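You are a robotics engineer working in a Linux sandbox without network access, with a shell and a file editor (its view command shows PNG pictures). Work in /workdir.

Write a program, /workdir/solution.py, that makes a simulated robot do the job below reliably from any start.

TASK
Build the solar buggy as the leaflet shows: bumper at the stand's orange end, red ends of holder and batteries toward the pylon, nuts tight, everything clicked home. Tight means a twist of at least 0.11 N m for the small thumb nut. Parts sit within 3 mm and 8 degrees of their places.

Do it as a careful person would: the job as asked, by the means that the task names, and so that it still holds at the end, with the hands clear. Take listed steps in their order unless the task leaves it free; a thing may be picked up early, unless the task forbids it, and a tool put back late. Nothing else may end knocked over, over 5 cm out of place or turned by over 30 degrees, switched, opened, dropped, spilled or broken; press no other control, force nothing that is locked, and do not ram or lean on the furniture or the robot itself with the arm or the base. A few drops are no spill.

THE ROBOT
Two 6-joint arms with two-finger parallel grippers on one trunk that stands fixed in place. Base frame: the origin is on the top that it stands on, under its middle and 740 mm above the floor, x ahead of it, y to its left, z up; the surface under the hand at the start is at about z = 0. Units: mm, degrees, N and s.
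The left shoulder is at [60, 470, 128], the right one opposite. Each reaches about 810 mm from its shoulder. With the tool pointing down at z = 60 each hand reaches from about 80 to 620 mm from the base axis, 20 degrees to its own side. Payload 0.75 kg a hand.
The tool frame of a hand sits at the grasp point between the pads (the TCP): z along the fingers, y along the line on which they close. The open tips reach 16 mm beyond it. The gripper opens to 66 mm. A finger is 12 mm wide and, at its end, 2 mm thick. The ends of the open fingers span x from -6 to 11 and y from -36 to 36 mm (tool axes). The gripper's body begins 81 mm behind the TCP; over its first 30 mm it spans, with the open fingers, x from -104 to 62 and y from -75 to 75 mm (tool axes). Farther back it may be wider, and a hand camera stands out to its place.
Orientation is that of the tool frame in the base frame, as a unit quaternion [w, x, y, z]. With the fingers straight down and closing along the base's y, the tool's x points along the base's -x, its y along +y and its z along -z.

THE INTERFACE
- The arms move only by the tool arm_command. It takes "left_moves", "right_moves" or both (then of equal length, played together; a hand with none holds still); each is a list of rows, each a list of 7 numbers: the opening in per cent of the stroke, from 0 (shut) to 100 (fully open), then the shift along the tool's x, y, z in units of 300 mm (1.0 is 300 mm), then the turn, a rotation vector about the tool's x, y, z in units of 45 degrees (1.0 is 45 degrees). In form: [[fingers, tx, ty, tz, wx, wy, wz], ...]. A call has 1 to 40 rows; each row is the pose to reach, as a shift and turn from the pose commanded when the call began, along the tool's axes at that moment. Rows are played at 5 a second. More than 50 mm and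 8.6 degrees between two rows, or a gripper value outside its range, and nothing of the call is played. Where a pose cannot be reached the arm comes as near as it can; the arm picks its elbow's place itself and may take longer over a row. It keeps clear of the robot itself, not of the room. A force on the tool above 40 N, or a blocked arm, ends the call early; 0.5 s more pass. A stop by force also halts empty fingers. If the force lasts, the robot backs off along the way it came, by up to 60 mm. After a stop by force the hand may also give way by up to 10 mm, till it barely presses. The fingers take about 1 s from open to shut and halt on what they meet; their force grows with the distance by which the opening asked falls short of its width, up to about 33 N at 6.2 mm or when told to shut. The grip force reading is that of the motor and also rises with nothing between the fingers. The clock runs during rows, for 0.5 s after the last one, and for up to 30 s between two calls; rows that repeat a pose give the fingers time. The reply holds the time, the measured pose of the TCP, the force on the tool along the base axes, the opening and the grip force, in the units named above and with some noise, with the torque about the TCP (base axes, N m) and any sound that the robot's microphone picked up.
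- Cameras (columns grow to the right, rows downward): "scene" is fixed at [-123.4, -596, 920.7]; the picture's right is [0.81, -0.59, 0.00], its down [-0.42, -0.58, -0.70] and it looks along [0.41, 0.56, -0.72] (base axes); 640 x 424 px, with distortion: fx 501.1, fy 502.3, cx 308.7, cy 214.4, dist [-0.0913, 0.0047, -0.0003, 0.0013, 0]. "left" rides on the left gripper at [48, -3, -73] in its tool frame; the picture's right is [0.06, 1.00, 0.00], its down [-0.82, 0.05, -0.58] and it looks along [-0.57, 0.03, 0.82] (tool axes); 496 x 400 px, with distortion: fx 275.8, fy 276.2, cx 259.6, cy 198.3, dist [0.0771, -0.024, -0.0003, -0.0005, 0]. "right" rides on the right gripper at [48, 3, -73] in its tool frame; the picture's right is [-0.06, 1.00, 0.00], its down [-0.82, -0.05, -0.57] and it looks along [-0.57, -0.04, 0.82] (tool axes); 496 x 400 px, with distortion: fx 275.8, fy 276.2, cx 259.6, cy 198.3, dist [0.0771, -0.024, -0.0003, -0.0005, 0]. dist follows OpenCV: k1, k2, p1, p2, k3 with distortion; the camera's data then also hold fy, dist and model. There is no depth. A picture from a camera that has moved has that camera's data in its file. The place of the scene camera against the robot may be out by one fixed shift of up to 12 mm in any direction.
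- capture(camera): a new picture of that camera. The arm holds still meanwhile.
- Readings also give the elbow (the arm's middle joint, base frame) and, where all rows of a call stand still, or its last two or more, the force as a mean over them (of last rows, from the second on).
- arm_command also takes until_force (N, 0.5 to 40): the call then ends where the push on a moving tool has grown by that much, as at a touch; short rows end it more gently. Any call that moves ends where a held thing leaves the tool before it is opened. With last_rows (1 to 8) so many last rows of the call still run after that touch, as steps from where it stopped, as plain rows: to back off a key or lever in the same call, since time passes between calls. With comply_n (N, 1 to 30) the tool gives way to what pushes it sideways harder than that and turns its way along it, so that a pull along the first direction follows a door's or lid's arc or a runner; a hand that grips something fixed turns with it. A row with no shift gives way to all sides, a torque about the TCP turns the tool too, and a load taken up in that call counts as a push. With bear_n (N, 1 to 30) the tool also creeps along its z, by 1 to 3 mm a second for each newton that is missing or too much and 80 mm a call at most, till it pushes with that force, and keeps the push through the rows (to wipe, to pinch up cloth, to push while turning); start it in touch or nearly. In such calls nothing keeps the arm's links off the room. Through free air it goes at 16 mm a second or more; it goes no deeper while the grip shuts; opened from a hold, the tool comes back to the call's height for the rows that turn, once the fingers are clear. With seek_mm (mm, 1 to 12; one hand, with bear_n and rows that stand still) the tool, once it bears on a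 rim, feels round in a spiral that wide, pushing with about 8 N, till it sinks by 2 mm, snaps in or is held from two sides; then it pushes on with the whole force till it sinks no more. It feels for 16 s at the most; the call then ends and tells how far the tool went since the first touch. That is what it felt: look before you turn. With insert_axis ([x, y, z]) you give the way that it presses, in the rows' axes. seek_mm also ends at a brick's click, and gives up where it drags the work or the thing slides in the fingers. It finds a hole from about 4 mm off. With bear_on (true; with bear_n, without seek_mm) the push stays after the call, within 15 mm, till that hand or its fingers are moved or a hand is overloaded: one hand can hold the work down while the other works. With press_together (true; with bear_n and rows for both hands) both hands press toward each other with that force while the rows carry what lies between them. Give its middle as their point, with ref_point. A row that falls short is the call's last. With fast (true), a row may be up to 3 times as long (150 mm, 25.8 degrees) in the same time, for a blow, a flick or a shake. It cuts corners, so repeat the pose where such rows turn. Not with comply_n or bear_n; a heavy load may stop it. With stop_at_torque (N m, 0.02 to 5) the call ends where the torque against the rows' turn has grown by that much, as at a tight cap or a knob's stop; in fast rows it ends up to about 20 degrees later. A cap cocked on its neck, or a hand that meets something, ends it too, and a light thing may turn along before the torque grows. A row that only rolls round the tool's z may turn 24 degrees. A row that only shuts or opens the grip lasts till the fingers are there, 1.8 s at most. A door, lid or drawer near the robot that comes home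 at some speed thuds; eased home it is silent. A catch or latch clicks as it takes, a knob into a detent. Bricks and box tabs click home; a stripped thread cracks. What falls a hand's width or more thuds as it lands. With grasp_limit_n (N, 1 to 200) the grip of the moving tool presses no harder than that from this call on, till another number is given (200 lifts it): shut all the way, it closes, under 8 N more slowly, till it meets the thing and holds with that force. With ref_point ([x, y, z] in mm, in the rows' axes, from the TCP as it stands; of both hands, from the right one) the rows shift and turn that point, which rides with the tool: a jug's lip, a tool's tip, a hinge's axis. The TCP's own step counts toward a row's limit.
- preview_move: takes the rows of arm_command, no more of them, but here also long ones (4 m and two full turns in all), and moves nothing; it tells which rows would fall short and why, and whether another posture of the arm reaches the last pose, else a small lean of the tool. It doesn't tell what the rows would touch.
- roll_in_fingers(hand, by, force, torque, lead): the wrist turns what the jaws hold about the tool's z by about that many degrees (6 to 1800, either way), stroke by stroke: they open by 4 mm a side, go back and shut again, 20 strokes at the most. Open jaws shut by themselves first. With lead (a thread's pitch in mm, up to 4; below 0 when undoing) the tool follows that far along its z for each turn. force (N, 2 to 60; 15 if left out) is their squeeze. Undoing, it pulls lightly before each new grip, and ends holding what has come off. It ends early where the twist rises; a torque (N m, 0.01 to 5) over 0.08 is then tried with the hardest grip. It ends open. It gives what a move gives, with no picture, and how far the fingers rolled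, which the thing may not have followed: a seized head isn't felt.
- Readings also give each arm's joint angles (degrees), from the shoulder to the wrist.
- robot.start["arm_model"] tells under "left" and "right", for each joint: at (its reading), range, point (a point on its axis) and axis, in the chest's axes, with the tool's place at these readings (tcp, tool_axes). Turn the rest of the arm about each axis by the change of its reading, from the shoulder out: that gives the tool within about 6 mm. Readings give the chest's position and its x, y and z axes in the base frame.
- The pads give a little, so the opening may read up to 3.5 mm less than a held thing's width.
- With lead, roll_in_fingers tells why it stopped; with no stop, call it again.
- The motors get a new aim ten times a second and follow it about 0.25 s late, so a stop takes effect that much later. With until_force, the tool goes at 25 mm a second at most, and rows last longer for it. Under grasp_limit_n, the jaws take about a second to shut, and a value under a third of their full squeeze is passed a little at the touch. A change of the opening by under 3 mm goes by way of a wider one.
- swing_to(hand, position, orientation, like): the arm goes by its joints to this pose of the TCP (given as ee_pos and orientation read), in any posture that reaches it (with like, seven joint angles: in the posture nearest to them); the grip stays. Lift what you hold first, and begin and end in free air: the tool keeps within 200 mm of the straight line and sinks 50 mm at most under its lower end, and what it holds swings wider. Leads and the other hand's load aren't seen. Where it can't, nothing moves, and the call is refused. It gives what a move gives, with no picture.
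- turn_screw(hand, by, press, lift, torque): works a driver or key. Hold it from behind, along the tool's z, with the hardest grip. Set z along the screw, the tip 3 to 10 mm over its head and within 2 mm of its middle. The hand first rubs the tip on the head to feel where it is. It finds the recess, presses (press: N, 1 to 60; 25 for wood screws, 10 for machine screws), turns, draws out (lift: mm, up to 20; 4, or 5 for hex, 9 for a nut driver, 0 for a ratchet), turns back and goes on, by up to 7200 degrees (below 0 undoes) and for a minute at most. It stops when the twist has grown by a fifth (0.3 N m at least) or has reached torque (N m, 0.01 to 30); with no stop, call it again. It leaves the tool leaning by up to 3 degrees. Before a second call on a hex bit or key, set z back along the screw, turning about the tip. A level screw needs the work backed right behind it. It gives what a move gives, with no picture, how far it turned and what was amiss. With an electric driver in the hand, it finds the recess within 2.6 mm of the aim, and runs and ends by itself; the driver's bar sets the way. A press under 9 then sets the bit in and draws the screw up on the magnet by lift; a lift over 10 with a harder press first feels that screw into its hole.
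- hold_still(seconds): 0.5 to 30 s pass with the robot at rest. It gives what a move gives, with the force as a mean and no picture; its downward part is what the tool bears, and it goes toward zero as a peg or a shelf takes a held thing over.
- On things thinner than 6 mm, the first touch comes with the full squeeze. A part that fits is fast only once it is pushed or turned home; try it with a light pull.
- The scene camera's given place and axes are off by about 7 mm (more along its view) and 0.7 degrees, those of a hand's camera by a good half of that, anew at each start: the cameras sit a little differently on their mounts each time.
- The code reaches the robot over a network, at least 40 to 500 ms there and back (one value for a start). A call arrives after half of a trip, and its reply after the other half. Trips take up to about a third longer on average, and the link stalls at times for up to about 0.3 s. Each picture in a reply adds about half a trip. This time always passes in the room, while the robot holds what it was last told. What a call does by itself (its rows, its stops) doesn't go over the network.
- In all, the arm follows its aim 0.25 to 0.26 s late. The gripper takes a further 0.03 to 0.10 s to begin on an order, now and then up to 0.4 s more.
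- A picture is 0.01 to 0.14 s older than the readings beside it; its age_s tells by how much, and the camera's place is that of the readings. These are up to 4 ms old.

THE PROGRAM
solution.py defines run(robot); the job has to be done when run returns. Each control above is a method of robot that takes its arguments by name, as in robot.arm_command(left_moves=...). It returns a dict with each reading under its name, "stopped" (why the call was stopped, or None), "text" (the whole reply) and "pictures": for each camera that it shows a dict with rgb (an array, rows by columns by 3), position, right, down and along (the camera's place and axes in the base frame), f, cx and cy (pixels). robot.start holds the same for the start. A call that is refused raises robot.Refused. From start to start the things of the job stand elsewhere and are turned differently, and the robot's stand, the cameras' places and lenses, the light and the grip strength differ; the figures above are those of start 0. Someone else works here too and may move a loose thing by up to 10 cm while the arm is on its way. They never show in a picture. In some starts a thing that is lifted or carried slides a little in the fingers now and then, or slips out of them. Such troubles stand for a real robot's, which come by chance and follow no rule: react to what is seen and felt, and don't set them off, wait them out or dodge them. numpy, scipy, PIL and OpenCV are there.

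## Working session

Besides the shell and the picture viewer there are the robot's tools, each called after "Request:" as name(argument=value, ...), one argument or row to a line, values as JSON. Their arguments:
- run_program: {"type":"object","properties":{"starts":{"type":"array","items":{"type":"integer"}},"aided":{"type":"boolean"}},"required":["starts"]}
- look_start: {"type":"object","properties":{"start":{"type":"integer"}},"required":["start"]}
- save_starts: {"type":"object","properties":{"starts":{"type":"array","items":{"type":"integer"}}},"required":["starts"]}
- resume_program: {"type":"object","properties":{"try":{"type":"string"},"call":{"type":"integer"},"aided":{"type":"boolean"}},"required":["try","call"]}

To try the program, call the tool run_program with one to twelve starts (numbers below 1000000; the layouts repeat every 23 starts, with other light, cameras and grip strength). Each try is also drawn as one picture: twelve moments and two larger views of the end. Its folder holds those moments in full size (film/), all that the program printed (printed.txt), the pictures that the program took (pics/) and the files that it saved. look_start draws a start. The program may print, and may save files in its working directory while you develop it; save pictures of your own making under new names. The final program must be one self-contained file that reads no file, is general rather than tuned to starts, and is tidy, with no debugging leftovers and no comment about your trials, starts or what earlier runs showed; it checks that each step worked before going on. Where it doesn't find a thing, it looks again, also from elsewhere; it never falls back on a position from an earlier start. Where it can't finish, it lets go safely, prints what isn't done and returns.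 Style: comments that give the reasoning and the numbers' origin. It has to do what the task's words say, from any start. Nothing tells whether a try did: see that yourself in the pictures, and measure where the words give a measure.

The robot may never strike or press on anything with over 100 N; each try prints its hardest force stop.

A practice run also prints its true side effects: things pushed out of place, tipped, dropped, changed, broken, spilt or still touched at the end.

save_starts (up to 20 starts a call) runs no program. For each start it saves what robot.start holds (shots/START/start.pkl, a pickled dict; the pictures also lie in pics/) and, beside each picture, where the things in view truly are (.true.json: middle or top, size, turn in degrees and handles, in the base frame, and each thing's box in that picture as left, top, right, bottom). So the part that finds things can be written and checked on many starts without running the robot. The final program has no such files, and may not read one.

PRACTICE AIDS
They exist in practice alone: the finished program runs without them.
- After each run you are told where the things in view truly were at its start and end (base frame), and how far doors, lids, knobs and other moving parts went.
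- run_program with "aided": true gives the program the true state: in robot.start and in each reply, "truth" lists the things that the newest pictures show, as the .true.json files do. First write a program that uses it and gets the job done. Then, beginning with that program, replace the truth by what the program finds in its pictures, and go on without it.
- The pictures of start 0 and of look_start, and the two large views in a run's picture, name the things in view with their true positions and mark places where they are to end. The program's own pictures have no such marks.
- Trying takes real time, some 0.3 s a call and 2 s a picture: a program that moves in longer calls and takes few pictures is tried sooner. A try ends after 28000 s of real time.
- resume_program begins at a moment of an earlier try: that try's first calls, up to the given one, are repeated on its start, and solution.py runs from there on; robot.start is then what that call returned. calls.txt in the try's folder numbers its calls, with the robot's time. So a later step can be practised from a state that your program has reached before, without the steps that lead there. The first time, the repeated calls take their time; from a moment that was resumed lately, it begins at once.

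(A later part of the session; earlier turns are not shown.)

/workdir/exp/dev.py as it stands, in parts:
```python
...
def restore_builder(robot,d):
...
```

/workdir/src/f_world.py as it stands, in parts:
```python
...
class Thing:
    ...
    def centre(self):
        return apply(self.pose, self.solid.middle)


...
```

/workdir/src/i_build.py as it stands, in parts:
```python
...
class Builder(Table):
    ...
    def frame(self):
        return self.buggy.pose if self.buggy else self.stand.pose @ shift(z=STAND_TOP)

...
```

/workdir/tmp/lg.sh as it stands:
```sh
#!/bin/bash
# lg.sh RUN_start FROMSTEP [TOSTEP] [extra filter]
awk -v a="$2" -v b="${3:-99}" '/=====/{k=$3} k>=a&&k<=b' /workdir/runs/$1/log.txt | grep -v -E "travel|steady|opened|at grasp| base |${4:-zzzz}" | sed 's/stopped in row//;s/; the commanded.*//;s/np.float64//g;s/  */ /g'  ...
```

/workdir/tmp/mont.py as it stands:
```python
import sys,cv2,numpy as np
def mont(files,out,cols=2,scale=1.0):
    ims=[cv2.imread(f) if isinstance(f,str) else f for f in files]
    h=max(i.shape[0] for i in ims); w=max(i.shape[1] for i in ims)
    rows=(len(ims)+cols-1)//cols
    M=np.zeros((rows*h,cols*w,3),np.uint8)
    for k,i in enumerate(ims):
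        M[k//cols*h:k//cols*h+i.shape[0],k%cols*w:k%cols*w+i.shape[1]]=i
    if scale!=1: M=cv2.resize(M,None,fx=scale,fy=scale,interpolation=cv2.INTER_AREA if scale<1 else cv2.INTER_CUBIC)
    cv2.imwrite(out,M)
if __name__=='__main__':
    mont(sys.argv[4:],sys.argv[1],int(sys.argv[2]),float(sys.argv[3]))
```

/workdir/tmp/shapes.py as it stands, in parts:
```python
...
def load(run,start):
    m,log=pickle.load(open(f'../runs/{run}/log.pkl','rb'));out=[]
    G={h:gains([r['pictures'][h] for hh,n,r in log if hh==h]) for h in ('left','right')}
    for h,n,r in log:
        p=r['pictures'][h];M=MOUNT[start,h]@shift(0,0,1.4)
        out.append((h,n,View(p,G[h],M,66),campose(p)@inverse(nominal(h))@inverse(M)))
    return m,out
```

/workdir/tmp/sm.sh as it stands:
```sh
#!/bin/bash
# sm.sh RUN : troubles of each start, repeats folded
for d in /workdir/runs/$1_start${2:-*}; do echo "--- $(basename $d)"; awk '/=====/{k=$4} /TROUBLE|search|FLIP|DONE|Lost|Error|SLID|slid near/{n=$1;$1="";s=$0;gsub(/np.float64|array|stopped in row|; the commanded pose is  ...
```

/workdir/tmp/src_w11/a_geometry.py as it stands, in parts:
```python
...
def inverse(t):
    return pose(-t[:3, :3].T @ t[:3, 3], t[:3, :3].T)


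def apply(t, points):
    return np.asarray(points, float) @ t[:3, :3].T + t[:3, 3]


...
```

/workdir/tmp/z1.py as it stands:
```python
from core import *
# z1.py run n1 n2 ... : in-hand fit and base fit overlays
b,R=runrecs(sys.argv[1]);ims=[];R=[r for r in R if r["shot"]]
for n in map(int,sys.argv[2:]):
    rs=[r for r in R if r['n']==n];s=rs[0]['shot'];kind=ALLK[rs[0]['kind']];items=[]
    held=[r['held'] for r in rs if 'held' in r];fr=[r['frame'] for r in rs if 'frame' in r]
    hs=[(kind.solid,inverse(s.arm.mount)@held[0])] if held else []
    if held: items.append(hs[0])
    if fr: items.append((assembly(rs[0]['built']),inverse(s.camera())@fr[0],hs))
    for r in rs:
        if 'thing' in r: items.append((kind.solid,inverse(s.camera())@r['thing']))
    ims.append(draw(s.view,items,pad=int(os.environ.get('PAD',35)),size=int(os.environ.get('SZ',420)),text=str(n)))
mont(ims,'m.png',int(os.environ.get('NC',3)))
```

Request:
run_program(
  starts=[48,51,54,47,52,53,62,64,65,63],
)

```text
start 48: the program ran to its end; ended at 2762 s after 1069 calls; force stops 0; side effects: none; picture: runs/036_start48/film.png
truly, at the start (base frame, mm): buggy chassis middle [397.0, 23.0, 28.0], turned -89.0 degrees; wheel axle middle [250.0, 204.0, 22.0], turned -55.0 degrees; wheel axle middle [84.0, 263.0, 22.0], turned 97.0 degrees; panel spacer middle [215.0, -131.0, 18.0], turned -77.0 degrees; panel spacer middle [390.0, -268.0, 18.0], turned 128.0 degrees; roof panel middle [442.0, -172.0, 14.0], turned -88.0 degrees; buggy motor middle [375.0, -184.0, 8.0], turned 177.0 degrees; axle keeper middle [85.0, 45.0, 5.0], turned -107.0 degrees; axle keeper middle [564.0, 254.0, 5.0], turned -41.0 degrees; bumper middle [367.0, 262.0, 7.0], turned -176.0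 degrees; twin cell holder middle [440.0, 190.0, 9.0], turned -90.0 degrees; solar battery middle [491.0, 244.0, 7.0], turned 94.0 degrees; solar battery middle [210.0, 38.0, 7.0], turned 8.0 degrees; switch block middle [120.0, -90.0, 9.0], turned -74.0 degrees; small thumb nut middle [226.0, -181.0, 7.0], turned -36.0 degrees; small thumb nut middle [222.0, -254.0, 7.0], turned -157.0 degrees
truly, at the end (base frame, mm): buggy chassis middle [285.0, -10.0, 48.0], turned -90.0 degrees; wheel axle middle [285.0, -96.0, 31.0], turned 90.0 degrees; wheel axle middle [285.0, 86.0, 31.0], turned -90.0 degrees; panel spacer middle [285.0, 34.0, 42.0], turned 144.0 degrees; panel spacer middle [285.0, -50.0, 42.0], turned -157.0 degrees; roof panel middle [284.0, -8.0, 62.0], turned 90.0 degrees; buggy motor middle [284.0, 61.0, 92.0], turned -180.0 degrees; axle keeper middle [285.0, -96.0, 43.0], turned 90.0 degrees; axle keeper middle [285.0, 86.0, 43.0], turned -91.0 degrees; bumper middle [285.0, -118.0, 31.0], turned 90.0 degrees; twin cell holder middle [285.0, -8.0, 33.0], turned -90.0 degrees; solar battery middle [270.0, -8.0, 34.0], turned -89.0 degrees; switch block middle [285.0, -71.0, 33.0], turned -90.0 degrees; small thumb nut middle [285.0, -50.0, 70.0], turned 101.0 degrees; small thumb nut middle [285.0, 34.0, 70.0], turned -3.0 degrees; motor pylon middle [285.0, 58.0, 58.0], turned -90.0 degrees
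there is no clear way for the left arm; trying again
there is no clear way for the left arm; trying again
the pylon isn't where it was; trying again

start 51: the program ran to its end; ended at 1948 s after 862 calls; force stops 0; side effects: none; picture: runs/036_start51/film.png
truly, at the start (base frame, mm): buggy chassis middle [471.0, 47.0, 28.0], turned -85.0 degrees; wheel axle middle [235.0, 3.0, 22.0], turned 150.0 degrees; wheel axle middle [142.0, 148.0, 22.0], turned -158.0 degrees; panel spacer middle [267.0, -322.0, 18.0], turned 59.0 degrees; panel spacer middle [240.0, -230.0, 18.0], turned 174.0 degrees; roof panel middle [485.0, -138.0, 14.0], turned -90.0 degrees; buggy motor middle [389.0, -258.0, 8.0], turned 177.0 degrees; axle keeper middle [503.0, 423.0, 5.0], turned 35.0 degrees; axle keeper middle [291.0, 335.0, 5.0], turned -40.0 degrees; bumper middle [385.0, 276.0, 7.0], turned -105.0 degrees; twin cell holder middle [492.0, 230.0, 9.0], turned -103.0 degrees; solar battery middle [369.0, 212.0, 7.0], turned -152.0 degrees; solar battery middle [273.0, 246.0, 7.0], turned 74.0 degrees; switch block middle [349.0, -147.0, 9.0], turned 99.0 degrees; small thumb nut middle [378.0, -194.0, 7.0], turned -135.0 degrees; small thumb nut middle [280.0, -243.0, 7.0], turned -86.0 degrees
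truly, at the end (base frame, mm): buggy chassis middle [335.0, 41.0, 48.0], turned -90.0 degrees; wheel axle middle [334.0, -46.0, 31.0], turned -90.0 degrees; wheel axle middle [334.0, 137.0, 31.0], turned -90.0 degrees; roof panel middle [335.0, 43.0, 62.0], turned -90.0 degrees; buggy motor middle [389.0, -258.0, 8.0], turned 177.0 degrees; axle keeper middle [335.0, -45.0, 43.0], turned 90.0 degrees; axle keeper middle [334.0, 137.0, 43.0], turned -90.0 degrees; bumper middle [335.0, -67.0, 31.0], turned -90.0 degrees; twin cell holder middle [335.0, 43.0, 33.0], turned -90.0 degrees; solar battery middle [320.0, 42.0, 34.0], turned -90.0 degrees; switch block middle [335.0, -20.0, 33.0], turned 90.0 degrees; small thumb nut middle [335.0, 1.0, 70.0], turned 17.0 degrees; small thumb nut middle [335.0, 85.0, 70.0], turned 128.0 degrees; motor pylon middle [336.0, 108.0, 50.0], turned -104.0 degrees; pusher propeller middle [501.0, -264.0, 7.0], turned 26.0 degrees; blue scoop middle [344.0, 426.0, 26.0], turned -90.0 degrees
the pylon isn't where it was; trying again
the pylon can't be gripped as it seems to lie; trying again

start 54: the program ran to its end; ended at 1854 s after 851 calls; force stops 0; side effects: none; picture: runs/036_start54/film.png
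truly, at the start (base frame, mm): buggy chassis middle [438.0, -101.0, 28.0], turned -95.0 degrees; wheel axle middle [179.0, -164.0, 22.0], turned 49.0 degrees; wheel axle middle [233.0, 47.0, 22.0], turned -27.0 degrees; panel spacer middle [332.0, -150.0, 18.0], turned 46.0 degrees; roof panel middle [443.0, -295.0, 14.0], turned -96.0 degrees; buggy motor middle [367.0, -293.0, 8.0], turned 151.0 degrees; axle keeper middle [113.0, 111.0, 5.0], turned 5.0 degrees; axle keeper middle [78.0, -92.0, 5.0], turned 137.0 degrees; bumper middle [239.0, 145.0, 7.0], turned -157.0 degrees; twin cell holder middle [367.0, 98.0, 9.0], turned -96.0 degrees; solar battery middle [420.0, 260.0, 7.0], turned -7.0 degrees; solar battery middle [529.0, 210.0, 7.0], turned -152.0 degrees; switch block middle [210.0, -437.0, 9.0], turned -131.0 degrees; small thumb nut middle [283.0, -295.0, 7.0], turned -146.0 degrees; small thumb nut middle [300.0, -463.0, 7.0], turned -172.0 degrees; motor pylon middle [267.0, -350.0, 34.0], turned 170.0 degrees
truly, at the end (base frame, mm): buggy chassis middle [285.0, -110.0, 48.0], turned -90.0 degrees; wheel axle middle [284.0, -197.0, 31.0], turned -90.0 degrees; wheel axle middle [285.0, -15.0, 31.0], turned -90.0 degrees; panel spacer middle [284.0, -67.0, 42.0], turned -18.0 degrees; roof panel middle [284.0, -108.0, 62.0], turned 90.0 degrees; buggy motor middle [284.0, -39.0, 92.0], turned 179.0 degrees; axle keeper middle [285.0, -14.0, 43.0], turned -89.0 degrees; axle keeper middle [285.0, -196.0, 43.0], turned 90.0 degrees; bumper middle [285.0, -218.0, 31.0], turned -90.0 degrees; twin cell holder middle [285.0, -108.0, 33.0], turned -90.0 degrees; solar battery middle [269.0, -109.0, 34.0], turned -89.0 degrees; switch block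 middle [285.0, -171.0, 33.0], turned -90.0 degrees; small thumb nut middle [285.0, -150.0, 70.0], turned 96.0 degrees; small thumb nut middle [285.0, -66.0, 70.0], turned 112.0 degrees; motor pylon middle [285.0, -42.0, 58.0], turned -91.0 degrees; saddle clip middle [285.0, -42.0, 94.0], turned 90.0 degrees

start 47: the program ran to its end; ended at 2354 s after 978 calls; force stops 0; side effects: none; picture: runs/036_start47/film.png
truly, at the start (base frame, mm): buggy chassis middle [449.0, 7.0, 28.0], turned -103.0 degrees; wheel axle middle [157.0, -133.0, 22.0], turned -82.0 degrees; wheel axle middle [304.0, 239.0, 22.0], turned 166.0 degrees; panel spacer middle [477.0, -365.0, 18.0], turned 167.0 degrees; panel spacer middle [228.0, -270.0, 18.0], turned -127.0 degrees; roof panel middle [485.0, -182.0, 14.0], turned -87.0 degrees; buggy motor middle [273.0, -277.0, 8.0], turned 169.0 degrees; axle keeper middle [209.0, -41.0, 5.0], turned -32.0 degrees; axle keeper middle [598.0, 244.0, 5.0], turned -84.0 degrees; bumper middle [378.0, 266.0, 7.0], turned -139.0 degrees; twin cell holder middle [478.0, 184.0, 9.0], turned -88.0 degrees; solar battery middle [662.0, 305.0, 7.0], turned 37.0 degrees; solar battery middle [257.0, 59.0, 7.0], turned 113.0 degrees; switch block middle [591.0, -260.0, 9.0], turned 88.0 degrees; small thumb nut middle [287.0, -185.0, 7.0], turned 142.0 degrees; small thumb nut middle [259.0, -129.0, 7.0], turned -133.0 degrees
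truly, at the end (base frame, mm): buggy chassis middle [335.0, -10.0, 48.0], turned -90.0 degrees; wheel axle middle [336.0, -97.0, 31.0], turned 90.0 degrees; wheel axle middle [336.0, 86.0, 31.0], turned 90.0 degrees; roof panel middle [335.0, -8.0, 62.0], turned 90.0 degrees; axle keeper middle [335.0, -96.0, 43.0], turned 90.0 degrees; axle keeper middle [335.0, 86.0, 43.0], turned 90.0 degrees; bumper middle [335.0, -118.0, 31.0], turned 90.0 degrees; twin cell holder middle [335.0, -8.0, 33.0], turned -90.0 degrees; solar battery middle [320.0, -8.0, 34.0], turned -91.0 degrees; small thumb nut middle [335.0, 34.0, 70.0], turned 125.0 degrees; small thumb nut middle [335.0, -50.0, 70.0], turned -30.0 degrees; motor pylon middle [335.0, 58.0, 58.0], turned 90.0 degrees; saddle clip middle [335.0, 58.0, 94.0], turned -90.0 degrees; pusher propeller middle [335.0, 81.0, 92.0], turned 179.0 degrees; blue scoop middle [344.0, 376.0, 26.0], turned -90.0 degrees; ball bearing middle [270.0, 410.0, 4.0], turned -90.0 degrees
the axle isn't where it was; trying again
stopped in row 12 (right hand): the held thing left the tool; the commanded pose is now the measured one; trying again
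stopped in row 9 (left hand): the held thing left the tool; the commanded pose is now the measured one; trying again

start 52: the program ran to its end; ended at 2220 s after 944 calls; force stops 0; side effects: none; picture: runs/036_start52/film.png
truly, at the start (base frame, mm): buggy chassis middle [427.0, -81.0, 28.0], turned -92.0 degrees; wheel axle middle [104.0, -146.0, 22.0], turned -61.0 degrees; wheel axle middle [151.0, -10.0, 22.0], turned -85.0 degrees; panel spacer middle [224.0, -144.0, 18.0], turned 165.0 degrees; panel spacer middle [501.0, -400.0, 18.0], turned 87.0 degrees; roof panel middle [435.0, -288.0, 14.0], turned -90.0 degrees; buggy motor middle [272.0, -340.0, 8.0], turned 153.0 degrees; axle keeper middle [433.0, 307.0, 5.0], turned -143.0 degrees; axle keeper middle [346.0, 87.0, 5.0], turned -151.0 degrees; bumper middle [221.0, 128.0, 7.0], turned 22.0 degrees; twin cell holder middle [431.0, 95.0, 9.0], turned -118.0 degrees; solar battery middle [359.0, -53.0, 7.0], turned -116.0 degrees; solar battery middle [273.0, 89.0, 7.0], turned -119.0 degrees; switch block middle [149.0, -282.0, 9.0], turned -111.0 degrees; small thumb nut middle [194.0, -267.0, 7.0], turned -128.0 degrees; small thumb nut middle [196.0, -319.0, 7.0], turned 165.0 degrees
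truly, at the end (base frame, mm): buggy chassis middle [285.0, -110.0, 48.0], turned -90.0 degrees; wheel axle middle [285.0, -197.0, 31.0], turned -90.0 degrees; wheel axle middle [285.0, -14.0, 31.0], turned 90.0 degrees; panel spacer middle [285.0, -67.0, 42.0], turned -155.0 degrees; roof panel middle [286.0, -109.0, 62.0], turned -90.0 degrees; buggy motor middle [285.0, -39.0, 92.0], turned 180.0 degrees; axle keeper middle [285.0, -14.0, 44.0], turned 90.0 degrees; axle keeper middle [285.0, -196.0, 44.0], turned -90.0 degrees; bumper middle [285.0, -218.0, 31.0], turned -90.0 degrees; twin cell holder middle [285.0, -108.0, 33.0], turned -90.0 degrees; solar battery middle [270.0, -109.0, 34.0], turned -90.0 degrees; switch block middle [285.0, -171.0, 33.0], turned -90.0 degrees; small thumb nut middle [285.0, -150.0, 70.0], turned 63.0 degrees; small thumb nut middle [285.0, -66.0, 70.0], turned -8.0 degrees; motor pylon middle [285.0, -42.0, 58.0], turned 89.0 degrees; saddle clip middle [285.0, -42.0, 94.0], turned -90.0 degrees
the bumper isn't where it was; trying again
the pylon isn't where it was; trying again

start 53: the program ran to its end; ended at 581 s after 252 calls; force stops 0; side effects: none; picture: runs/036_start53/film.png
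truly, at the start (base frame, mm): buggy chassis middle [444.0, 67.0, 28.0], turned -96.0 degrees; wheel axle middle [213.0, 73.0, 22.0], turned 140.0 degrees; wheel axle middle [266.0, 361.0, 22.0], turned -5.0 degrees; panel spacer middle [524.0, -203.0, 18.0], turned -175.0 degrees; panel spacer middle [363.0, -273.0, 18.0], turned 64.0 degrees; roof panel middle [465.0, -168.0, 14.0], turned -92.0 degrees; buggy motor middle [287.0, -90.0, 8.0], turned -149.0 degrees; axle keeper middle [132.0, 306.0, 5.0], turned -145.0 degrees; axle keeper middle [646.0, 338.0, 5.0], turned -110.0 degrees; bumper middle [479.0, 280.0, 7.0], turned -60.0 degrees; twin cell holder middle [376.0, 265.0, 9.0], turned -74.0 degrees; solar battery middle [394.0, 370.0, 7.0], turned 86.0 degrees; solar battery middle [509.0, 170.0, 7.0], turned -88.0 degrees; switch block middle [216.0, -39.0, 9.0], turned 7.0 degrees; small thumb nut middle [297.0, -147.0, 7.0], turned 137.0 degrees; small thumb nut middle [397.0, -232.0, 7.0], turned -32.0 degrees
truly, at the end (base frame, mm): buggy chassis middle [335.0, 40.0, 48.0], turned -90.0 degrees; wheel axle middle [334.0, -46.0, 31.0], turned -90.0 degrees; wheel axle middle [334.0, 136.0, 31.0], turned 90.0 degrees; panel spacer middle [524.0, -203.0, 18.0], turned -175.0 degrees; panel spacer middle [363.0, -273.0, 18.0], turned 64.0 degrees; roof panel middle [465.0, -168.0, 14.0], turned -92.0 degrees; buggy motor middle [287.0, -90.0, 8.0], turned -149.0 degrees; axle keeper middle [335.0, -46.0, 43.0], turned 90.0 degrees; axle keeper middle [334.0, 136.0, 43.0], turned -89.0 degrees; bumper middle [53.0, 26.0, 7.0], turned 115.0 degrees; twin cell holder middle [376.0, 265.0, 9.0], turned -74.0 degrees; solar battery middle [394.0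, 370.0, 7.0], turned 86.0 degrees; switch block middle [216.0, -39.0, 9.0], turned 7.0 degrees; small thumb nut middle [297.0, -147.0, 7.0], turned 137.0 degrees; small thumb nut middle [397.0, -232.0, 7.0], turned -32.0 degrees; motor pylon middle [367.0, -137.0, 34.0], turned 38.0 degrees
the bumper isn't where it was; trying again

start 62: the program ran to its end; ended at 2299 s after 955 calls; force stops 0; side effects: none; picture: runs/036_start62/film.png
truly, at the start (base frame, mm): buggy chassis middle [420.0, -56.0, 28.0], turned -97.0 degrees; wheel axle middle [559.0, 309.0, 22.0], turned -152.0 degrees; wheel axle middle [107.0, 171.0, 22.0], turned 156.0 degrees; panel spacer middle [81.0, -138.0, 18.0], turned 93.0 degrees; panel spacer middle [176.0, -67.0, 18.0], turned 121.0 degrees; roof panel middle [435.0, -238.0, 14.0], turned -90.0 degrees; buggy motor middle [225.0, -200.0, 8.0], turned -140.0 degrees; axle keeper middle [255.0, 117.0, 5.0], turned 71.0 degrees; axle keeper middle [335.0, 103.0, 5.0], turned -8.0 degrees; bumper middle [235.0, 238.0, 7.0], turned -142.0 degrees; twin cell holder middle [426.0, 130.0, 9.0], turned 7.0 degrees; solar battery middle [430.0, 322.0, 7.0], turned 163.0 degrees; solar battery middle [212.0, 4.0, 7.0], turned -128.0 degrees; switch block middle [347.0, -162.0, 9.0], turned 90.0 degrees; small thumb nut middle [197.0, -251.0, 7.0], turned 58.0 degrees; small thumb nut middle [300.0, -323.0, 7.0], turned 67.0 degrees
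truly, at the end (base frame, mm): buggy chassis middle [285.0, -60.0, 48.0], turned -90.0 degrees; wheel axle middle [285.0, 35.0, 31.0], turned -90.0 degrees; wheel axle middle [285.0, -147.0, 31.0], turned 90.0 degrees; panel spacer middle [286.0, -16.0, 42.0], turned -67.0 degrees; roof panel middle [285.0, -59.0, 62.0], turned 90.0 degrees; buggy motor middle [285.0, 11.0, 92.0], turned 180.0 degrees; axle keeper middle [285.0, 36.0, 43.0], turned -90.0 degrees; axle keeper middle [285.0, -146.0, 43.0], turned -90.0 degrees; bumper middle [285.0, -168.0, 31.0], turned -91.0 degrees; twin cell holder middle [285.0, -58.0, 33.0], turned -90.0 degrees; solar battery middle [270.0, -58.0, 34.0], turned -90.0 degrees; switch block middle [285.0, -121.0, 33.0], turned 90.0 degrees; small thumb nut middle [285.0, -16.0, 70.0], turned -149.0 degrees; small thumb nut middle [285.0, -100.0, 70.0], turned -138.0 degrees; motor pylon middle [285.0, 8.0, 58.0], turned -90.0 degrees; saddle clip middle [285.0, 8.0, 94.0], turned 90.0 degrees

start 64: the program ran to its end; ended at 2591 s after 1046 calls; force stops 0; side effects: none; picture: runs/036_start64/film.png
truly, at the start (base frame, mm): buggy chassis middle [453.0, -56.0, 28.0], turned -98.0 degrees; wheel axle middle [211.0, 199.0, 22.0], turned -85.0 degrees; wheel axle middle [222.0, 49.0, 22.0], turned 158.0 degrees; panel spacer middle [163.0, -235.0, 18.0], turned -65.0 degrees; panel spacer middle [559.0, -314.0, 18.0], turned -79.0 degrees; roof panel middle [476.0, -276.0, 14.0], turned -90.0 degrees; buggy motor middle [404.0, -317.0, 8.0], turned -162.0 degrees; axle keeper middle [321.0, 113.0, 5.0], turned -77.0 degrees; axle keeper middle [402.0, 128.0, 5.0], turned -141.0 degrees;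 bumper middle [287.0, 278.0, 7.0], turned -11.0 degrees; twin cell holder middle [505.0, 155.0, 9.0], turned -87.0 degrees; solar battery middle [618.0, 205.0, 7.0], turned -136.0 degrees; solar battery middle [416.0, 260.0, 7.0], turned -92.0 degrees; switch block middle [270.0, -323.0, 9.0], turned -5.0 degrees; small thumb nut middle [358.0, -265.0, 7.0], turned 88.0 degrees; small thumb nut middle [299.0, -399.0, 7.0], turned -38.0 degrees
truly, at the end (base frame, mm): buggy chassis middle [335.0, -60.0, 48.0], turned -90.0 degrees; wheel axle middle [335.0, 36.0, 31.0], turned 90.0 degrees; wheel axle middle [336.0, -147.0, 31.0], turned 90.0 degrees; panel spacer middle [335.0, -16.0, 42.0], turned 148.0 degrees; roof panel middle [335.0, -58.0, 62.0], turned 90.0 degrees; buggy motor middle [334.0, 12.0, 92.0], turned -179.0 degrees; axle keeper middle [335.0, 36.0, 43.0], turned -89.0 degrees; axle keeper middle [335.0, -146.0, 43.0], turned 90.0 degrees; bumper middle [335.0, -168.0, 31.0], turned -90.0 degrees; twin cell holder middle [335.0, -58.0, 33.0], turned -90.0 degrees; solar battery middle [320.0, -58.0, 34.0], turned -89.0 degrees; switch block middle [335.0, -121.0, 33.0], turned -90.0 degrees; small thumb nut middle [335.0, -100.0, 70.0], turned -138.0 degrees; small thumb nut middle [335.0, -16.0, 70.0], turned 129.0 degrees; motor pylon middle [335.0, 8.0, 58.0], turned -90.0 degrees; saddle clip middle [335.0, 8.0, 94.0], turned -90.0 degrees

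start 65: the program ran to its end; ended at 2031 s after 870 calls; force stops 0; side effects: none; picture: runs/036_start65/film.png
truly, at the start (base frame, mm): buggy chassis middle [455.0, 40.0, 28.0], turned -90.0 degrees; wheel axle middle [209.0, 14.0, 22.0], turned 171.0 degrees; wheel axle middle [260.0, 281.0, 22.0], turned 121.0 degrees; panel spacer middle [392.0, 89.0, 18.0], turned 138.0 degrees; panel spacer middle [311.0, -273.0, 18.0], turned 56.0 degrees; roof panel middle [483.0, -144.0, 14.0], turned -88.0 degrees; buggy motor middle [442.0, -239.0, 8.0], turned 153.0 degrees; axle keeper middle [391.0, 280.0, 5.0], turned 12.0 degrees; axle keeper middle [214.0, 115.0, 5.0], turned 76.0 degrees; bumper middle [267.0, 390.0, 7.0], turned 147.0 degrees; twin cell holder middle [482.0, 211.0, 9.0], turned -106.0 degrees; solar battery middle [409.0, 199.0, 7.0], turned -174.0 degrees; solar battery middle [519.0, 417.0, 7.0], turned 17.0 degrees; switch block middle [384.0, -195.0, 9.0], turned 57.0 degrees; small thumb nut middle [221.0, -91.0, 7.0], turned -60.0 degrees; small thumb nut middle [150.0, -270.0, 7.0], turned 125.0 degrees
truly, at the end (base frame, mm): buggy chassis middle [335.0, 40.0, 48.0], turned -90.0 degrees; wheel axle middle [335.0, -47.0, 31.0], turned -90.0 degrees; wheel axle middle [335.0, 135.0, 31.0], turned 90.0 degrees; panel spacer middle [336.0, 84.0, 42.0], turned 133.0 degrees; panel spacer middle [335.0, 0.0, 42.0], turned -76.0 degrees; roof panel middle [335.0, 42.0, 62.0], turned -90.0 degrees; buggy motor middle [336.0, 112.0, 92.0], turned -180.0 degrees; axle keeper middle [335.0, 136.0, 43.0], turned 90.0 degrees; axle keeper middle [335.0, -46.0, 43.0], turned -90.0 degrees; bumper middle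 [335.0, -68.0, 31.0], turned 90.0 degrees; twin cell holder middle [335.0, 42.0, 33.0], turned -90.0 degrees; solar battery middle [320.0, 42.0, 34.0], turned -91.0 degrees; switch block middle [335.0, -21.0, 33.0], turned 90.0 degrees; small thumb nut middle [335.0, 0.0, 70.0], turned -121.0 degrees; small thumb nut middle [335.0, 84.0, 70.0], turned -13.0 degrees; motor pylon middle [335.0, 108.0, 58.0], turned -90.0 degrees
the buggy can't be made out; trying again
stopped in row 4 (right hand): the arm was blocked; the commanded pose is now the measured one; trying again

start 63: the program ran to its end; ended at 2613 s after 1035 calls; force stops 0; side effects: none; picture: runs/036_start63/film.png
truly, at the start (base frame, mm): buggy chassis middle [463.0, -28.0, 28.0], turned -89.0 degrees; wheel axle middle [264.0, 176.0, 22.0], turned 110.0 degrees; wheel axle middle [152.0, 72.0, 22.0], turned 61.0 degrees; panel spacer middle [186.0, 7.0, 18.0], turned 159.0 degrees; panel spacer middle [186.0, -146.0, 18.0], turned 108.0 degrees; roof panel middle [481.0, -218.0, 14.0], turned -85.0 degrees; buggy motor middle [452.0, -348.0, 8.0], turned 152.0 degrees; axle keeper middle [628.0, 180.0, 5.0], turned -69.0 degrees; axle keeper middle [465.0, 357.0, 5.0], turned 16.0 degrees; bumper middle [279.0, 304.0, 7.0], turned 160.0 degrees; twin cell holder middle [460.0, 144.0, 9.0], turned -102.0 degrees; solar battery middle [573.0, 332.0, 7.0], turned 89.0 degrees; solar battery middle [384.0, 105.0, 7.0], turned -97.0 degrees; switch block middle [404.0, -244.0, 9.0], turned 80.0 degrees; small thumb nut middle [217.0, -37.0, 7.0], turned -104.0 degrees; motor pylon middle [382.0, -168.0, 34.0], turned 81.0 degrees
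truly, at the end (base frame, mm): buggy chassis middle [335.0, -60.0, 48.0], turned -90.0 degrees; wheel axle middle [335.0, 36.0, 31.0], turned -90.0 degrees; wheel axle middle [335.0, -147.0, 31.0], turned 90.0 degrees; panel spacer middle [335.0, -16.0, 42.0], turned -120.0 degrees; panel spacer middle [335.0, -100.0, 42.0], turned -35.0 degrees; roof panel middle [335.0, -58.0, 62.0], turned 90.0 degrees; buggy motor middle [334.0, 12.0, 92.0], turned -178.0 degrees; axle keeper middle [335.0, 36.0, 43.0], turned -90.0 degrees; axle keeper middle [335.0, -146.0, 43.0], turned -90.0 degrees; bumper middle [335.0, -168.0, 31.0], turned 90.0 degrees; twin cell holder middle [335.0, -58.0, 33.0], turned -89.0 degrees; solar battery middle [320.0, -59.0, 34.0], turned -89.0 degrees; switch block middle [335.0, -121.0, 33.0], turned 90.0 degrees; small thumb nut middle [335.0, -100.0, 70.0], turned -149.0 degrees; small thumb nut middle [335.0, -16.0, 70.0], turned -111.0 degrees; motor pylon middle [335.0, 8.0, 58.0], turned -90.0 degrees
the keeper isn't where it was; trying again
```

```bash
cd /workdir; W=150 bash tmp/sm.sh 036; grep -l pop runs/036_*/log.txt; for d in runs/036_*; do echo -n "$(grep -c peck $d/log.txt) "; done
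```

```text
--- 036_start47
118 axle  TROUBLE the axle isn't where it was [303.59 237.8 89.71]
135 axle  search axle 0.73 (([272., 323., 22.]), 0, True)
868 propeller  TROUBLE 12 (right hand): the held thing left the tool [ 233.82 -149.44 40.96]
885 propeller  search propeller 0.84 (([ 235., -174., 6.]), 0, True)
918 propeller  SLID [0.64] 171 [0.15 0.03 0.65] [ 1.63 3.5 -0.35]
928 propeller  TROUBLE 9 (left hand): the held thing left the tool [340.45 112.52 93.23]
947 propeller  search propeller 0.72 (([323., 118., 30.]), 51, False)
977 propeller  DONE t 2348 real 2341 MB 327
--- 036_start48
224 keeper  TROUBLE there is no clear way for the left arm [563.57 253.46 39.1 ]
225 keeper  TROUBLE there is no clear way for the left arm [562.26 253.93 48.75]
255 keeper  search keeper 0.92 (([111., 100., 5.]), 0, True)
553 panel  slid near the seat
556 panel  SLID [0.74] 567 [0.07 0.03 2.78] [0.04 0.11 0.12]
598 nut  SLID [0.88] 37 [-0.09 0.03 2.34] [ 0.09 1.88 -0.01]
860 pylon  TROUBLE the pylon isn't where it was [151.58 -12.31 114.96]
878 pylon  search pylon 0.70 (([156., -23., 34.]), 0, True)
1068 propeller  DONE t 2756 real 2638 MB 325
--- 036_start51
133 keeper  SLID [0.89] 60 [ 0.02 -0.01 3.35] [-0.13 -0.37 -0.05]
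736 pylon  TROUBLE the pylon isn't where it was [337.07 113.76 143.04]
799 pylon  search pylon 0.53 (([337., 106., 50.]), 65, False)
799 pylon  TROUBLE the pylon can't be gripped as it seems to lie [334.19 58.88 144.29]
861 pylon  search pylon 0.27 (([355., 84., 24.]), 116, False)
self.search(kind, pylon  self.last_seen)
File pylon  "solution.py", line 2187, in search
raise pylon  Lost("the %s is nowhere to be seen" % kind.name)
<run_path>.Lost: pylon  the pylon is nowhere to be seen
--- 036_start52
173 bumper  TROUBLE the bumper isn't where it was [192.69 119.32 69.09]
191 bumper  search bumper 0.92 (([241., 206., 7.]), 0, True)
733 pylon  SLID [0.45 0.45 0.52] 106 [-4.49 -0.32 0.87] [ 1.92 -18.59 -0.67]
749 pylon  TROUBLE the pylon isn't where it was [283.58 -42.5 140.61]
766 pylon  search pylon 0.58 (([285., -24., 58.]), 51, False)
797 pylon  SLID [0.53] 193 [-0.65 1.14 0.3 ] [-4.55 1.97 1.8 ]
943 propeller  DONE t 2215 real 2340 MB 330
--- 036_start53
189 keeper  search keeper 0.93 (([583., 380., 5.]), 0, True)
235 bumper  TROUBLE the bumper isn't where it was [162.9 12.15 71.59]
251 bumper  search bumper 0.98 (([51., 27., 7.]), 0, True)
raise bumper  Lost("there is no way to bring the %s to its place" % step.kind.name)
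<run_path>.Lost: bumper  there is no way to bring the bumper to its place
--- 036_start54
850 propeller  DONE t 1849 real 1888 MB 332
--- 036_start62
296 switch  SLID [0.75] 71 [-0.06 -0.02 2.09] [-0.09 0.19 0.18]
954 propeller  DONE t 2293 real 2392 MB 326
--- 036_start63
161 keeper  TROUBLE the keeper isn't where it was [467.57 351.07 40.51]
181 keeper  search keeper 0.97 (([499., 294., 5.]), 0, True)
922 motor  SLID [0.68] 147 [ 0.24 -0.06 0.63] [ 0.77 0.3 -0.08]
1034 propeller  DONE t 2607 real 2457 MB 325
--- 036_start64
162 keeper  SLID [0.82 0.82 0.49 0.58] 71 [-0.05 -0.09 1.84] [ 0.48 0.23 -0.02]
550 panel  SLID [0.67] 559 [0.04 0. 6.09] [ 0.34 -1.58 0.49]
722 nut  SLID [0.82] 37 [-0.18 -0.04 1.4 ] [-0.59 1.69 0.02]
913 motor  slid near the seat
915 motor  SLID [0.64] 148 [-0.03 -0.02 3.61] [0.94 0.38 0.14]
930 motor  slid near the seat
932 motor  SLID [0.64] 148 [-0.15 -0.04 1.34] [0.38 0.85 0.13]
1012 propeller  SLID [0.58] 225 [0.42 0.07 1.05] [-1.09 -0.4 0.97]
1045 propeller  DONE t 2584 real 2599 MB 326
--- 036_start65
705 pylon  TROUBLE the buggy can't be made out [355.54 103.49 123.7 ]
707 pylon  TROUBLE 4 (right hand): the arm was blocked [351.91 101.51 123.82]
710 pylon  SLID [0.58 0.59 0.44 0.48] 79 [ 0.19 -0.14 0.68] [-1.31 4.12 -0.63]
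869 propeller  DONE t 2025 real 1982 MB 325
runs/036_start52/log.txt
1 3 0 1 0 1 2 1 4 1 
```

```bash
cd /workdir; for s in 51 52 65; do echo "--- $s"; W=170 bash tmp/lg.sh 036_start$s 15 15 candidate | head -42; done
```

```text
--- 51
703 ===== 15 pylon t 1574 real 1614
703 plan pylon right seat 7.21 [ 283.75 -172.77] [336.76 107.03] 40 40 [20. 20.] [ 3.38 0. 60.77]
706 hover 0.71 0.38 84 [0.09 0.31 0.84]
708 hover 0.61 0.28 87 [-0.02 -0.28 0.55]
712 shut 25.50 28 [ 0.63 -0.29 0.48]
714 in hand [0.48 0.49 0.49 0.49 0.34 0.32 0.2 ] 81 [-0.33 -0.11 0.06] [-0.23 -1.96 0.4 ]
726 off [-0.25 0.52 10.79] [ 0.22 -0.01 0. ]
727 in [-0.52 0.71 7.18] [ 8.2 14.3 3.9] 25.50 False
728 sought [-0.71 2.74 4.41] [-4.5 -9.1 8.3] 24.80 False
729 moved [-0.95 2.57 4.15] [ 1.6 0.7 12.8] False
730 press 14 [-0.9 -3.2 24.6] False
730 pressed [-1.41 2.36 4.03] [-0.9 -3.2 24.6] 24.80 False
736 hover 0.15 0.08 88 [ 0.42 4.01 -2.79]
736 TROUBLE the pylon isn't where it was [337.07 113.76 143.04]
799 search pylon 0.53 (array([337., 106., 50.]), 65, False)
799 TROUBLE the pylon can't be gripped as it seems to lie [334.19 58.88 144.29]
861 search pylon 0.27 (array([355., 84., 24.]), 116, False)
861 Traceback (most recent call last):
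 File "solution.py", line 2755, in run
 b.perform(step);save(len(b.built))
 ~~~~~~~~~^^^^^^
 File "solution.py", line 2670, in perform
 presses, troubled = presses + 1 if self.advance(step, presses < 2) else 0, False
 ~~~~~~~~~~~~^^^^^^^^^^^^^^^^^^^
 File "solution.py", line 2649, in advance
 self.search(kind, self.last_seen)
 ~~~~~~~~~~~^^^^^^^^^^^^^^^^^^^^^^
 File "solution.py", line 2187, in search
 raise Lost("the %s is nowhere to be seen" % kind.name)
<run_path>.Lost: the pylon is nowhere to be seen

--- 52
720 ===== 15 pylon t 1674 real 1761
720 plan pylon right seat 0.96 [ 360.99 -309.36] [283.85 -38.22] 40 40 [0. 0.] [ 3.6 0. 62. ]
722 hover 0.62 0.38 131 [-0.04 -0.02 0.6 ]
724 hover 0.63 0.32 147 [-0.31 -0.08 0.74]
729 shut 24.60 28 [0.92 0.13 1.68]
731 in hand [0.7 0.69 0.7 0.55 0.39] 167 [-0.45 -0.01 0.04] [0.17 0.16 0.16]
731 carry [ 83. 84. 80. 80. 80. 99. 149.]
732 ! pop, pop 
733 SLID [0.45 0.45 0.52] 106 [-4.49 -0.32 0.87] [ 1.92 -18.59 -0.67]
741 off [0.34 0.43 9.8 ] [-0.67 0.3 -0.61]
742 in [-1.24 0.14 3.23] [ 4.2 11.3 2.3] 24.40 False
743 moved [-1.44 0.14 2.63] [ 2.2 8.9 13.3] False
744 press 14 [ 1.9 4.8 23.2] False
744 pressed [-1.92 -0.24 2.38] [ 1.9 4.8 23.2] 24.40 False
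749 hover 0.27 0.17 87 [ 3.06 4.12 -1.06]
749 TROUBLE the pylon isn't where it was [283.58 -42.5 140.61]
766 search pylon 0.58 (array([285., -24., 58.]), 51, False)
766 plan pylon left seat 9.07 [284.99 -50.13] [283.85 -38.22] 40 40 [31. 20.] [-3.38 0. 63.23]
769 hover 0.67 0.50 180 [0.38 1.19 1.42]
771 hover 0.64 0.43 243 [-0.01 -0.07 0.3 ]
774 shut 26.60 28 [ 0.67 0.21 -0.08]
776 in hand [0.31 0.29 0.28 0.25 0.34 0.2 0.33] 190 [ 0.33 -0.38 1.8 ] [-0.34 0.14 0.23]
776 carry [125. 135. 140. 141. 146. 154. 153.]
786 off [ 1.44 0.51 12.66] [0.1 0.2 0.08]
788 off [-0.23 0.07 11.43] [-0.16 -0.14 -0.12]
789 in [-0.39 -2.76 10.12] [ 2. -3.2 13.2] 26.90 False
795 sought [-0.45 1.43 6.68] [ 3.5 -7.2 10. ] 26.90 False
797 SLID [0.53] 193 [-0.65 1.14 0.3 ] [-4.55 1.97 1.8 ]
805 off [ 0.01 0.8 11.39] [ 0.14 0.48 -0.01]
812 off [-0.11 0.21 11.16] [-0.14 -0.12 -0.2 ]
813 in [-0.16 -0.3 1.68] [0.2 1.8 2.4] 26.90 False
814 ! snap 
814 moved [-0.06 -0.4 0.48] [ 1.3 -0.5 8.3] True
814 pressed [-0.06 -0.4 0.48] [ 1.3 -0.5 8.3] 26.90 True
--- 65
692 ===== 15 pylon t 1604 real 1573
692 plan pylon right seat 13.43 [ 421.35 -140.26] [344.87 109.6 ] 40 40 [30. 30.] [-3.12 0. 60.2 ]
695 hover 0.69 0.40 109 [0.33 0.96 1.09]
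697 hover 0.66 0.36 90 [-0.26 -0.4 0.47]
701 shut 26.70 28 [ 0.78 -0.74 0.81]
703 in hand [0.53 0.58 0.58 0.52 0.35] 73 [0.39 0.09 0.36] [-0.01 -0.16 -0.53]
703 carry [ 80. 84. 80. 80. 80. 99. 148.]
705 TROUBLE the buggy can't be made out [355.54 103.49 123.7 ]
707 ! 4 (right hand): the arm was blocked
707 TROUBLE 4 (right hand): the arm was blocked
708 carry [149. 148. 117. 80. 80. 80. 82.]
710 SLID [0.58 0.59 0.44 0.48] 79 [ 0.19 -0.14 0.68] [-1.31 4.12 -0.63]
712 put down [ 1.58 -1.09 -2.14]
715 plan pylon left seat 0.89 [129.27 80.32] [344.87 109.6 ] 40 40 [0. 0.] [-3.6 0. 62. ]
718 hover 0.59 0.33 124 [-0.77 0.78 -0.09]
720 hover 0.63 0.19 149 [ 0.37 -0.03 -0.01]
723 shut 24.80 28 [ 1.27 -0.04 0.85]
725 in hand [0.59 0.6 0.6 0.4 0.31] 175 [-0.22 0.06 0.43] [0.25 0.2 0.22]
725 carry [ 83. 82. 82. 82. 110. 141. 150.]
732 off [ 0.23 -0.1 12.6 ] [-0.01 0.01 0.01]
733 in [ 0.35 -0.58 2.64] [ 0.4 -0.7 2.2] 24.80 False
734 moved [ 0.4 -0.7 0.72] [1.8 0.1 4.8] False
735 ! snap 
735 press 14 [ 2. -1. 21.3] True
735 pressed [ 0.17 -0.67 -0.29] [ 2. -1. 21.3] 24.80 True
```

```bash
cd /workdir/tmp; export OMP_NUM_THREADS=1 OPENBLAS_NUM_THREADS=1; cat > q2.py <<'EOF'
from core import *
for run,n in (('036_start52',731),('036_start65',703)):
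    d='/workdir/runs/'+run;b=restore_builder(None,pickle.load(open(d+'/state_15.pkl','rb')))
    R=pickle.load(open(d+'/recs.pkl','rb'));p=[r for r in R if r['n']==n and 'path' in r][0]['path']
    print(run,b.frame()[:3,3]);print(np.c_[p,apply(inverse(b.frame()),p)][12:].round())
    print([(t.kind.name,t.centre().round()) for t in b.loose])
EOF
python3 q2.py; awk '/^#/{n=substr($1,2)+0} n>=730&&n<=734' ../runs/036_start52/raw.txt | grep -E "^#|right_(ee|joint|force)|heard|short|reach|row" | cut -c1-160;  awk '/^#/{n=substr($1,2)+0} n>=702&&n<=708' ../runs/036_start65/raw.txt | grep -E "^#|right_(ee|joint|force)|heard|short|reach|row" | cut -c1-160; awk '$1>=703 && $1<=707' ../runs/036_start65/log.txt | cut -c1-150
```

```text
036_start52 [ 284.24 -106.82   20.  ]
[[ 437. -139.   80.   33.  153.   60.]
 [ 433. -128.   80.   22.  149.   60.]
 [ 427. -117.   80.   11.  143.   60.]
 [ 419. -108.   80.    2.  135.   60.]
 [ 409.  -98.   80.   -8.  125.   60.]
 [ 398.  -89.   80.  -17.  114.   60.]
 [ 385.  -81.   80.  -25.  100.   60.]
 [ 370.  -73.   81.  -34.   86.   61.]
 [ 354.  -65.   99.  -42.   70.   79.]
 [ 338.  -57.  117.  -49.   54.   97.]
 [ 320.  -50.  136.  -56.   36.  116.]
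 [ 302.  -43.  149.  -64.   18.  129.]
 [ 284.  -36.  149.  -71.    0.  129.]]
[('propeller', array([ 261., -454.,    6.])), ('clip', array([ 192., -150.,    9.])), ('pylon', array([ 361., -309.,   34.])), ('motor', array([ 272., -338.,    8.]))]
036_start65 [345.36  41.    20.  ]
[[497.  17.  80.  25. 151.  60.]
 [493.  27.  80.  15. 147.  60.]
 [487.  36.  80.   6. 141.  60.]
 [479.  45.  80.  -3. 133.  60.]
 [469.  54.  80. -12. 124.  60.]
 [458.  62.  80. -20. 112.  60.]
 [445.  69.  80. -27.  99.  60.]
 [430.  76.  82. -34.  85.  62.]
 [415.  83.  99. -41.  70.  79.]
 [398.  89. 117. -48.  53.  97.]
 [381.  95. 135. -54.  36. 115.]
 [363. 101. 148. -60.  18. 128.]
 [345. 107. 148. -66.  -0. 128.]]
[('propeller', array([ 470., -347.,    6.])), ('clip', array([ 347., -122.,    9.])), ('pylon', array([ 421., -140.,   34.])), ('motor', array([ 455., -238.,    8.]))]
#730 arm_command {} [('right_moves', 7, [0.0, 0.011, -0.015, -0.113, 0.037, 0.002, 0.012])]
right_ee_pos: [364.0, -310.6, 81.9]
right_force: [1.4, 0.6, -3.2]
right_joint angles: [30.6, 3.8, 0.0, 114.6, -5.7, 61.9, -73.9]
#732 arm_command {} [('right_moves', 20, [0.0, -0.942, -0.01, -0.141, 0.003, -0.025, 0.266])]
right_ee_pos: [286.3, -37.4, 113.8]
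right_force: [1.1, 1.0, 2.6]
right_joint angles: [64.4, 28.2, 0.0, 71.7, -4.9, 80.7, -29.8]
heard: pop, pop
#734 arm_command {} [('right_moves', 13, [0.0, -0.0, -0.001, 0.038, -0.06, 0.403, 0.025])]
right_ee_pos: [285.2, -36.1, 100.4]
right_force: [1.8, 3.5, 2.0]
right_joint angles: [66.9, 43.6, 0.0, 49.8, -11.0, 104.8, -27.9]
#702 arm_command {} [('right_moves', 7, [0.0, 0.067, -0.006, -0.11, -0.023, 0.016, -0.017])]
right_ee_pos: [407.7, -146.1, 78.4]
right_force: [-0.2, -0.1, -4.3]
right_joint angles: [33.0, 18.3, 0.0, 100.0, 32.7, 49.7, 110.7]
#704 arm_command {} [('right_moves', 19, [0.0, 0.726, -0.324, 0.291, 0.089, -0.023, -0.153])]
right_ee_pos: [350.7, 93.1, 119.4]
right_force: [6.9, 6.6, -1.6]
right_joint angles: [57.7, 45.6, 0.0, 44.2, 17.3, 68.1, 143.0]
#706 arm_command {} [('right_moves', 6, [0.0, -0.01, 0.008, 0.021, 0.014, -0.038, 0.013])]
right_ee_pos: [348.1, 91.9, 118.6]
right_force: [-7.2, -14.7, -6.0]
right_joint angles: [57.9, 46.4, 0.0, 42.6, 17.0, 70.2, 143.7]
#707 arm_command {} [('right_moves', 4, [0.0, 0.116, -0.023, -0.251, -0.078, 0.14, -0.05])]
right_ee_pos: [347.1, 90.8, 119.9]
right_force: [-4.3, -7.1, -6.3]
right_joint angles: [58.0, 46.5, 0.0, 42.1, 16.7, 71.1, 143.9]
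stopped in row 4 (right hand): the arm was blocked; the commanded pose is now the measured one
#708 arm_command {} [('right_moves', 6, [0.0, 0.036, 0.002, -0.065, -0.012, 0.014, -0.004])]
right_ee_pos: [348.4, 91.1, 131.3]
right_force: [-4.0, -6.2, -4.6]
right_joint angles: [57.8, 46.6, 0.0, 39.7, 16.7, 73.0, 144.8]
703 in hand [0.53 0.58 0.58 0.52 0.35] 73 [0.39 0.09 0.36] [-0.01 -0.16 -0.53]
703 carry [ 80.  84.  80.  80.  80.  99. 148.]
705 steady
705 base 0.16 520 [-2.96 -1.03 -0.75] [-1.14 -0.53 -0.51]
705 TROUBLE the buggy can't be made out [355.54 103.49 123.7 ]
706 travel 3 -0.10
707    !  stopped in row 4 (right hand): the arm was blocked; the commanded pose is now the measured one
707 TROUBLE stopped in row 4 (right hand): the arm was blocked; the commanded pose is now the measured one [351.91 101.51 123.82]
```

```bash
cd /workdir/tmp; export OMP_NUM_THREADS=1 OPENBLAS_NUM_THREADS=1; python3 z1.py 036_start52 731 733 741; cp m.png m1.png; PAD=90 python3 z1.py 036_start65 703 705 710; cp m.png m2.png;  python3 z1.py 036_start51 714 726 736; python3 -c "
import cv2
from mont import mont
mont([cv2.imread(f) for f in ('m1.png','m2.png','m.png')],'m.png',1)"
```

```text
(no output)
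```

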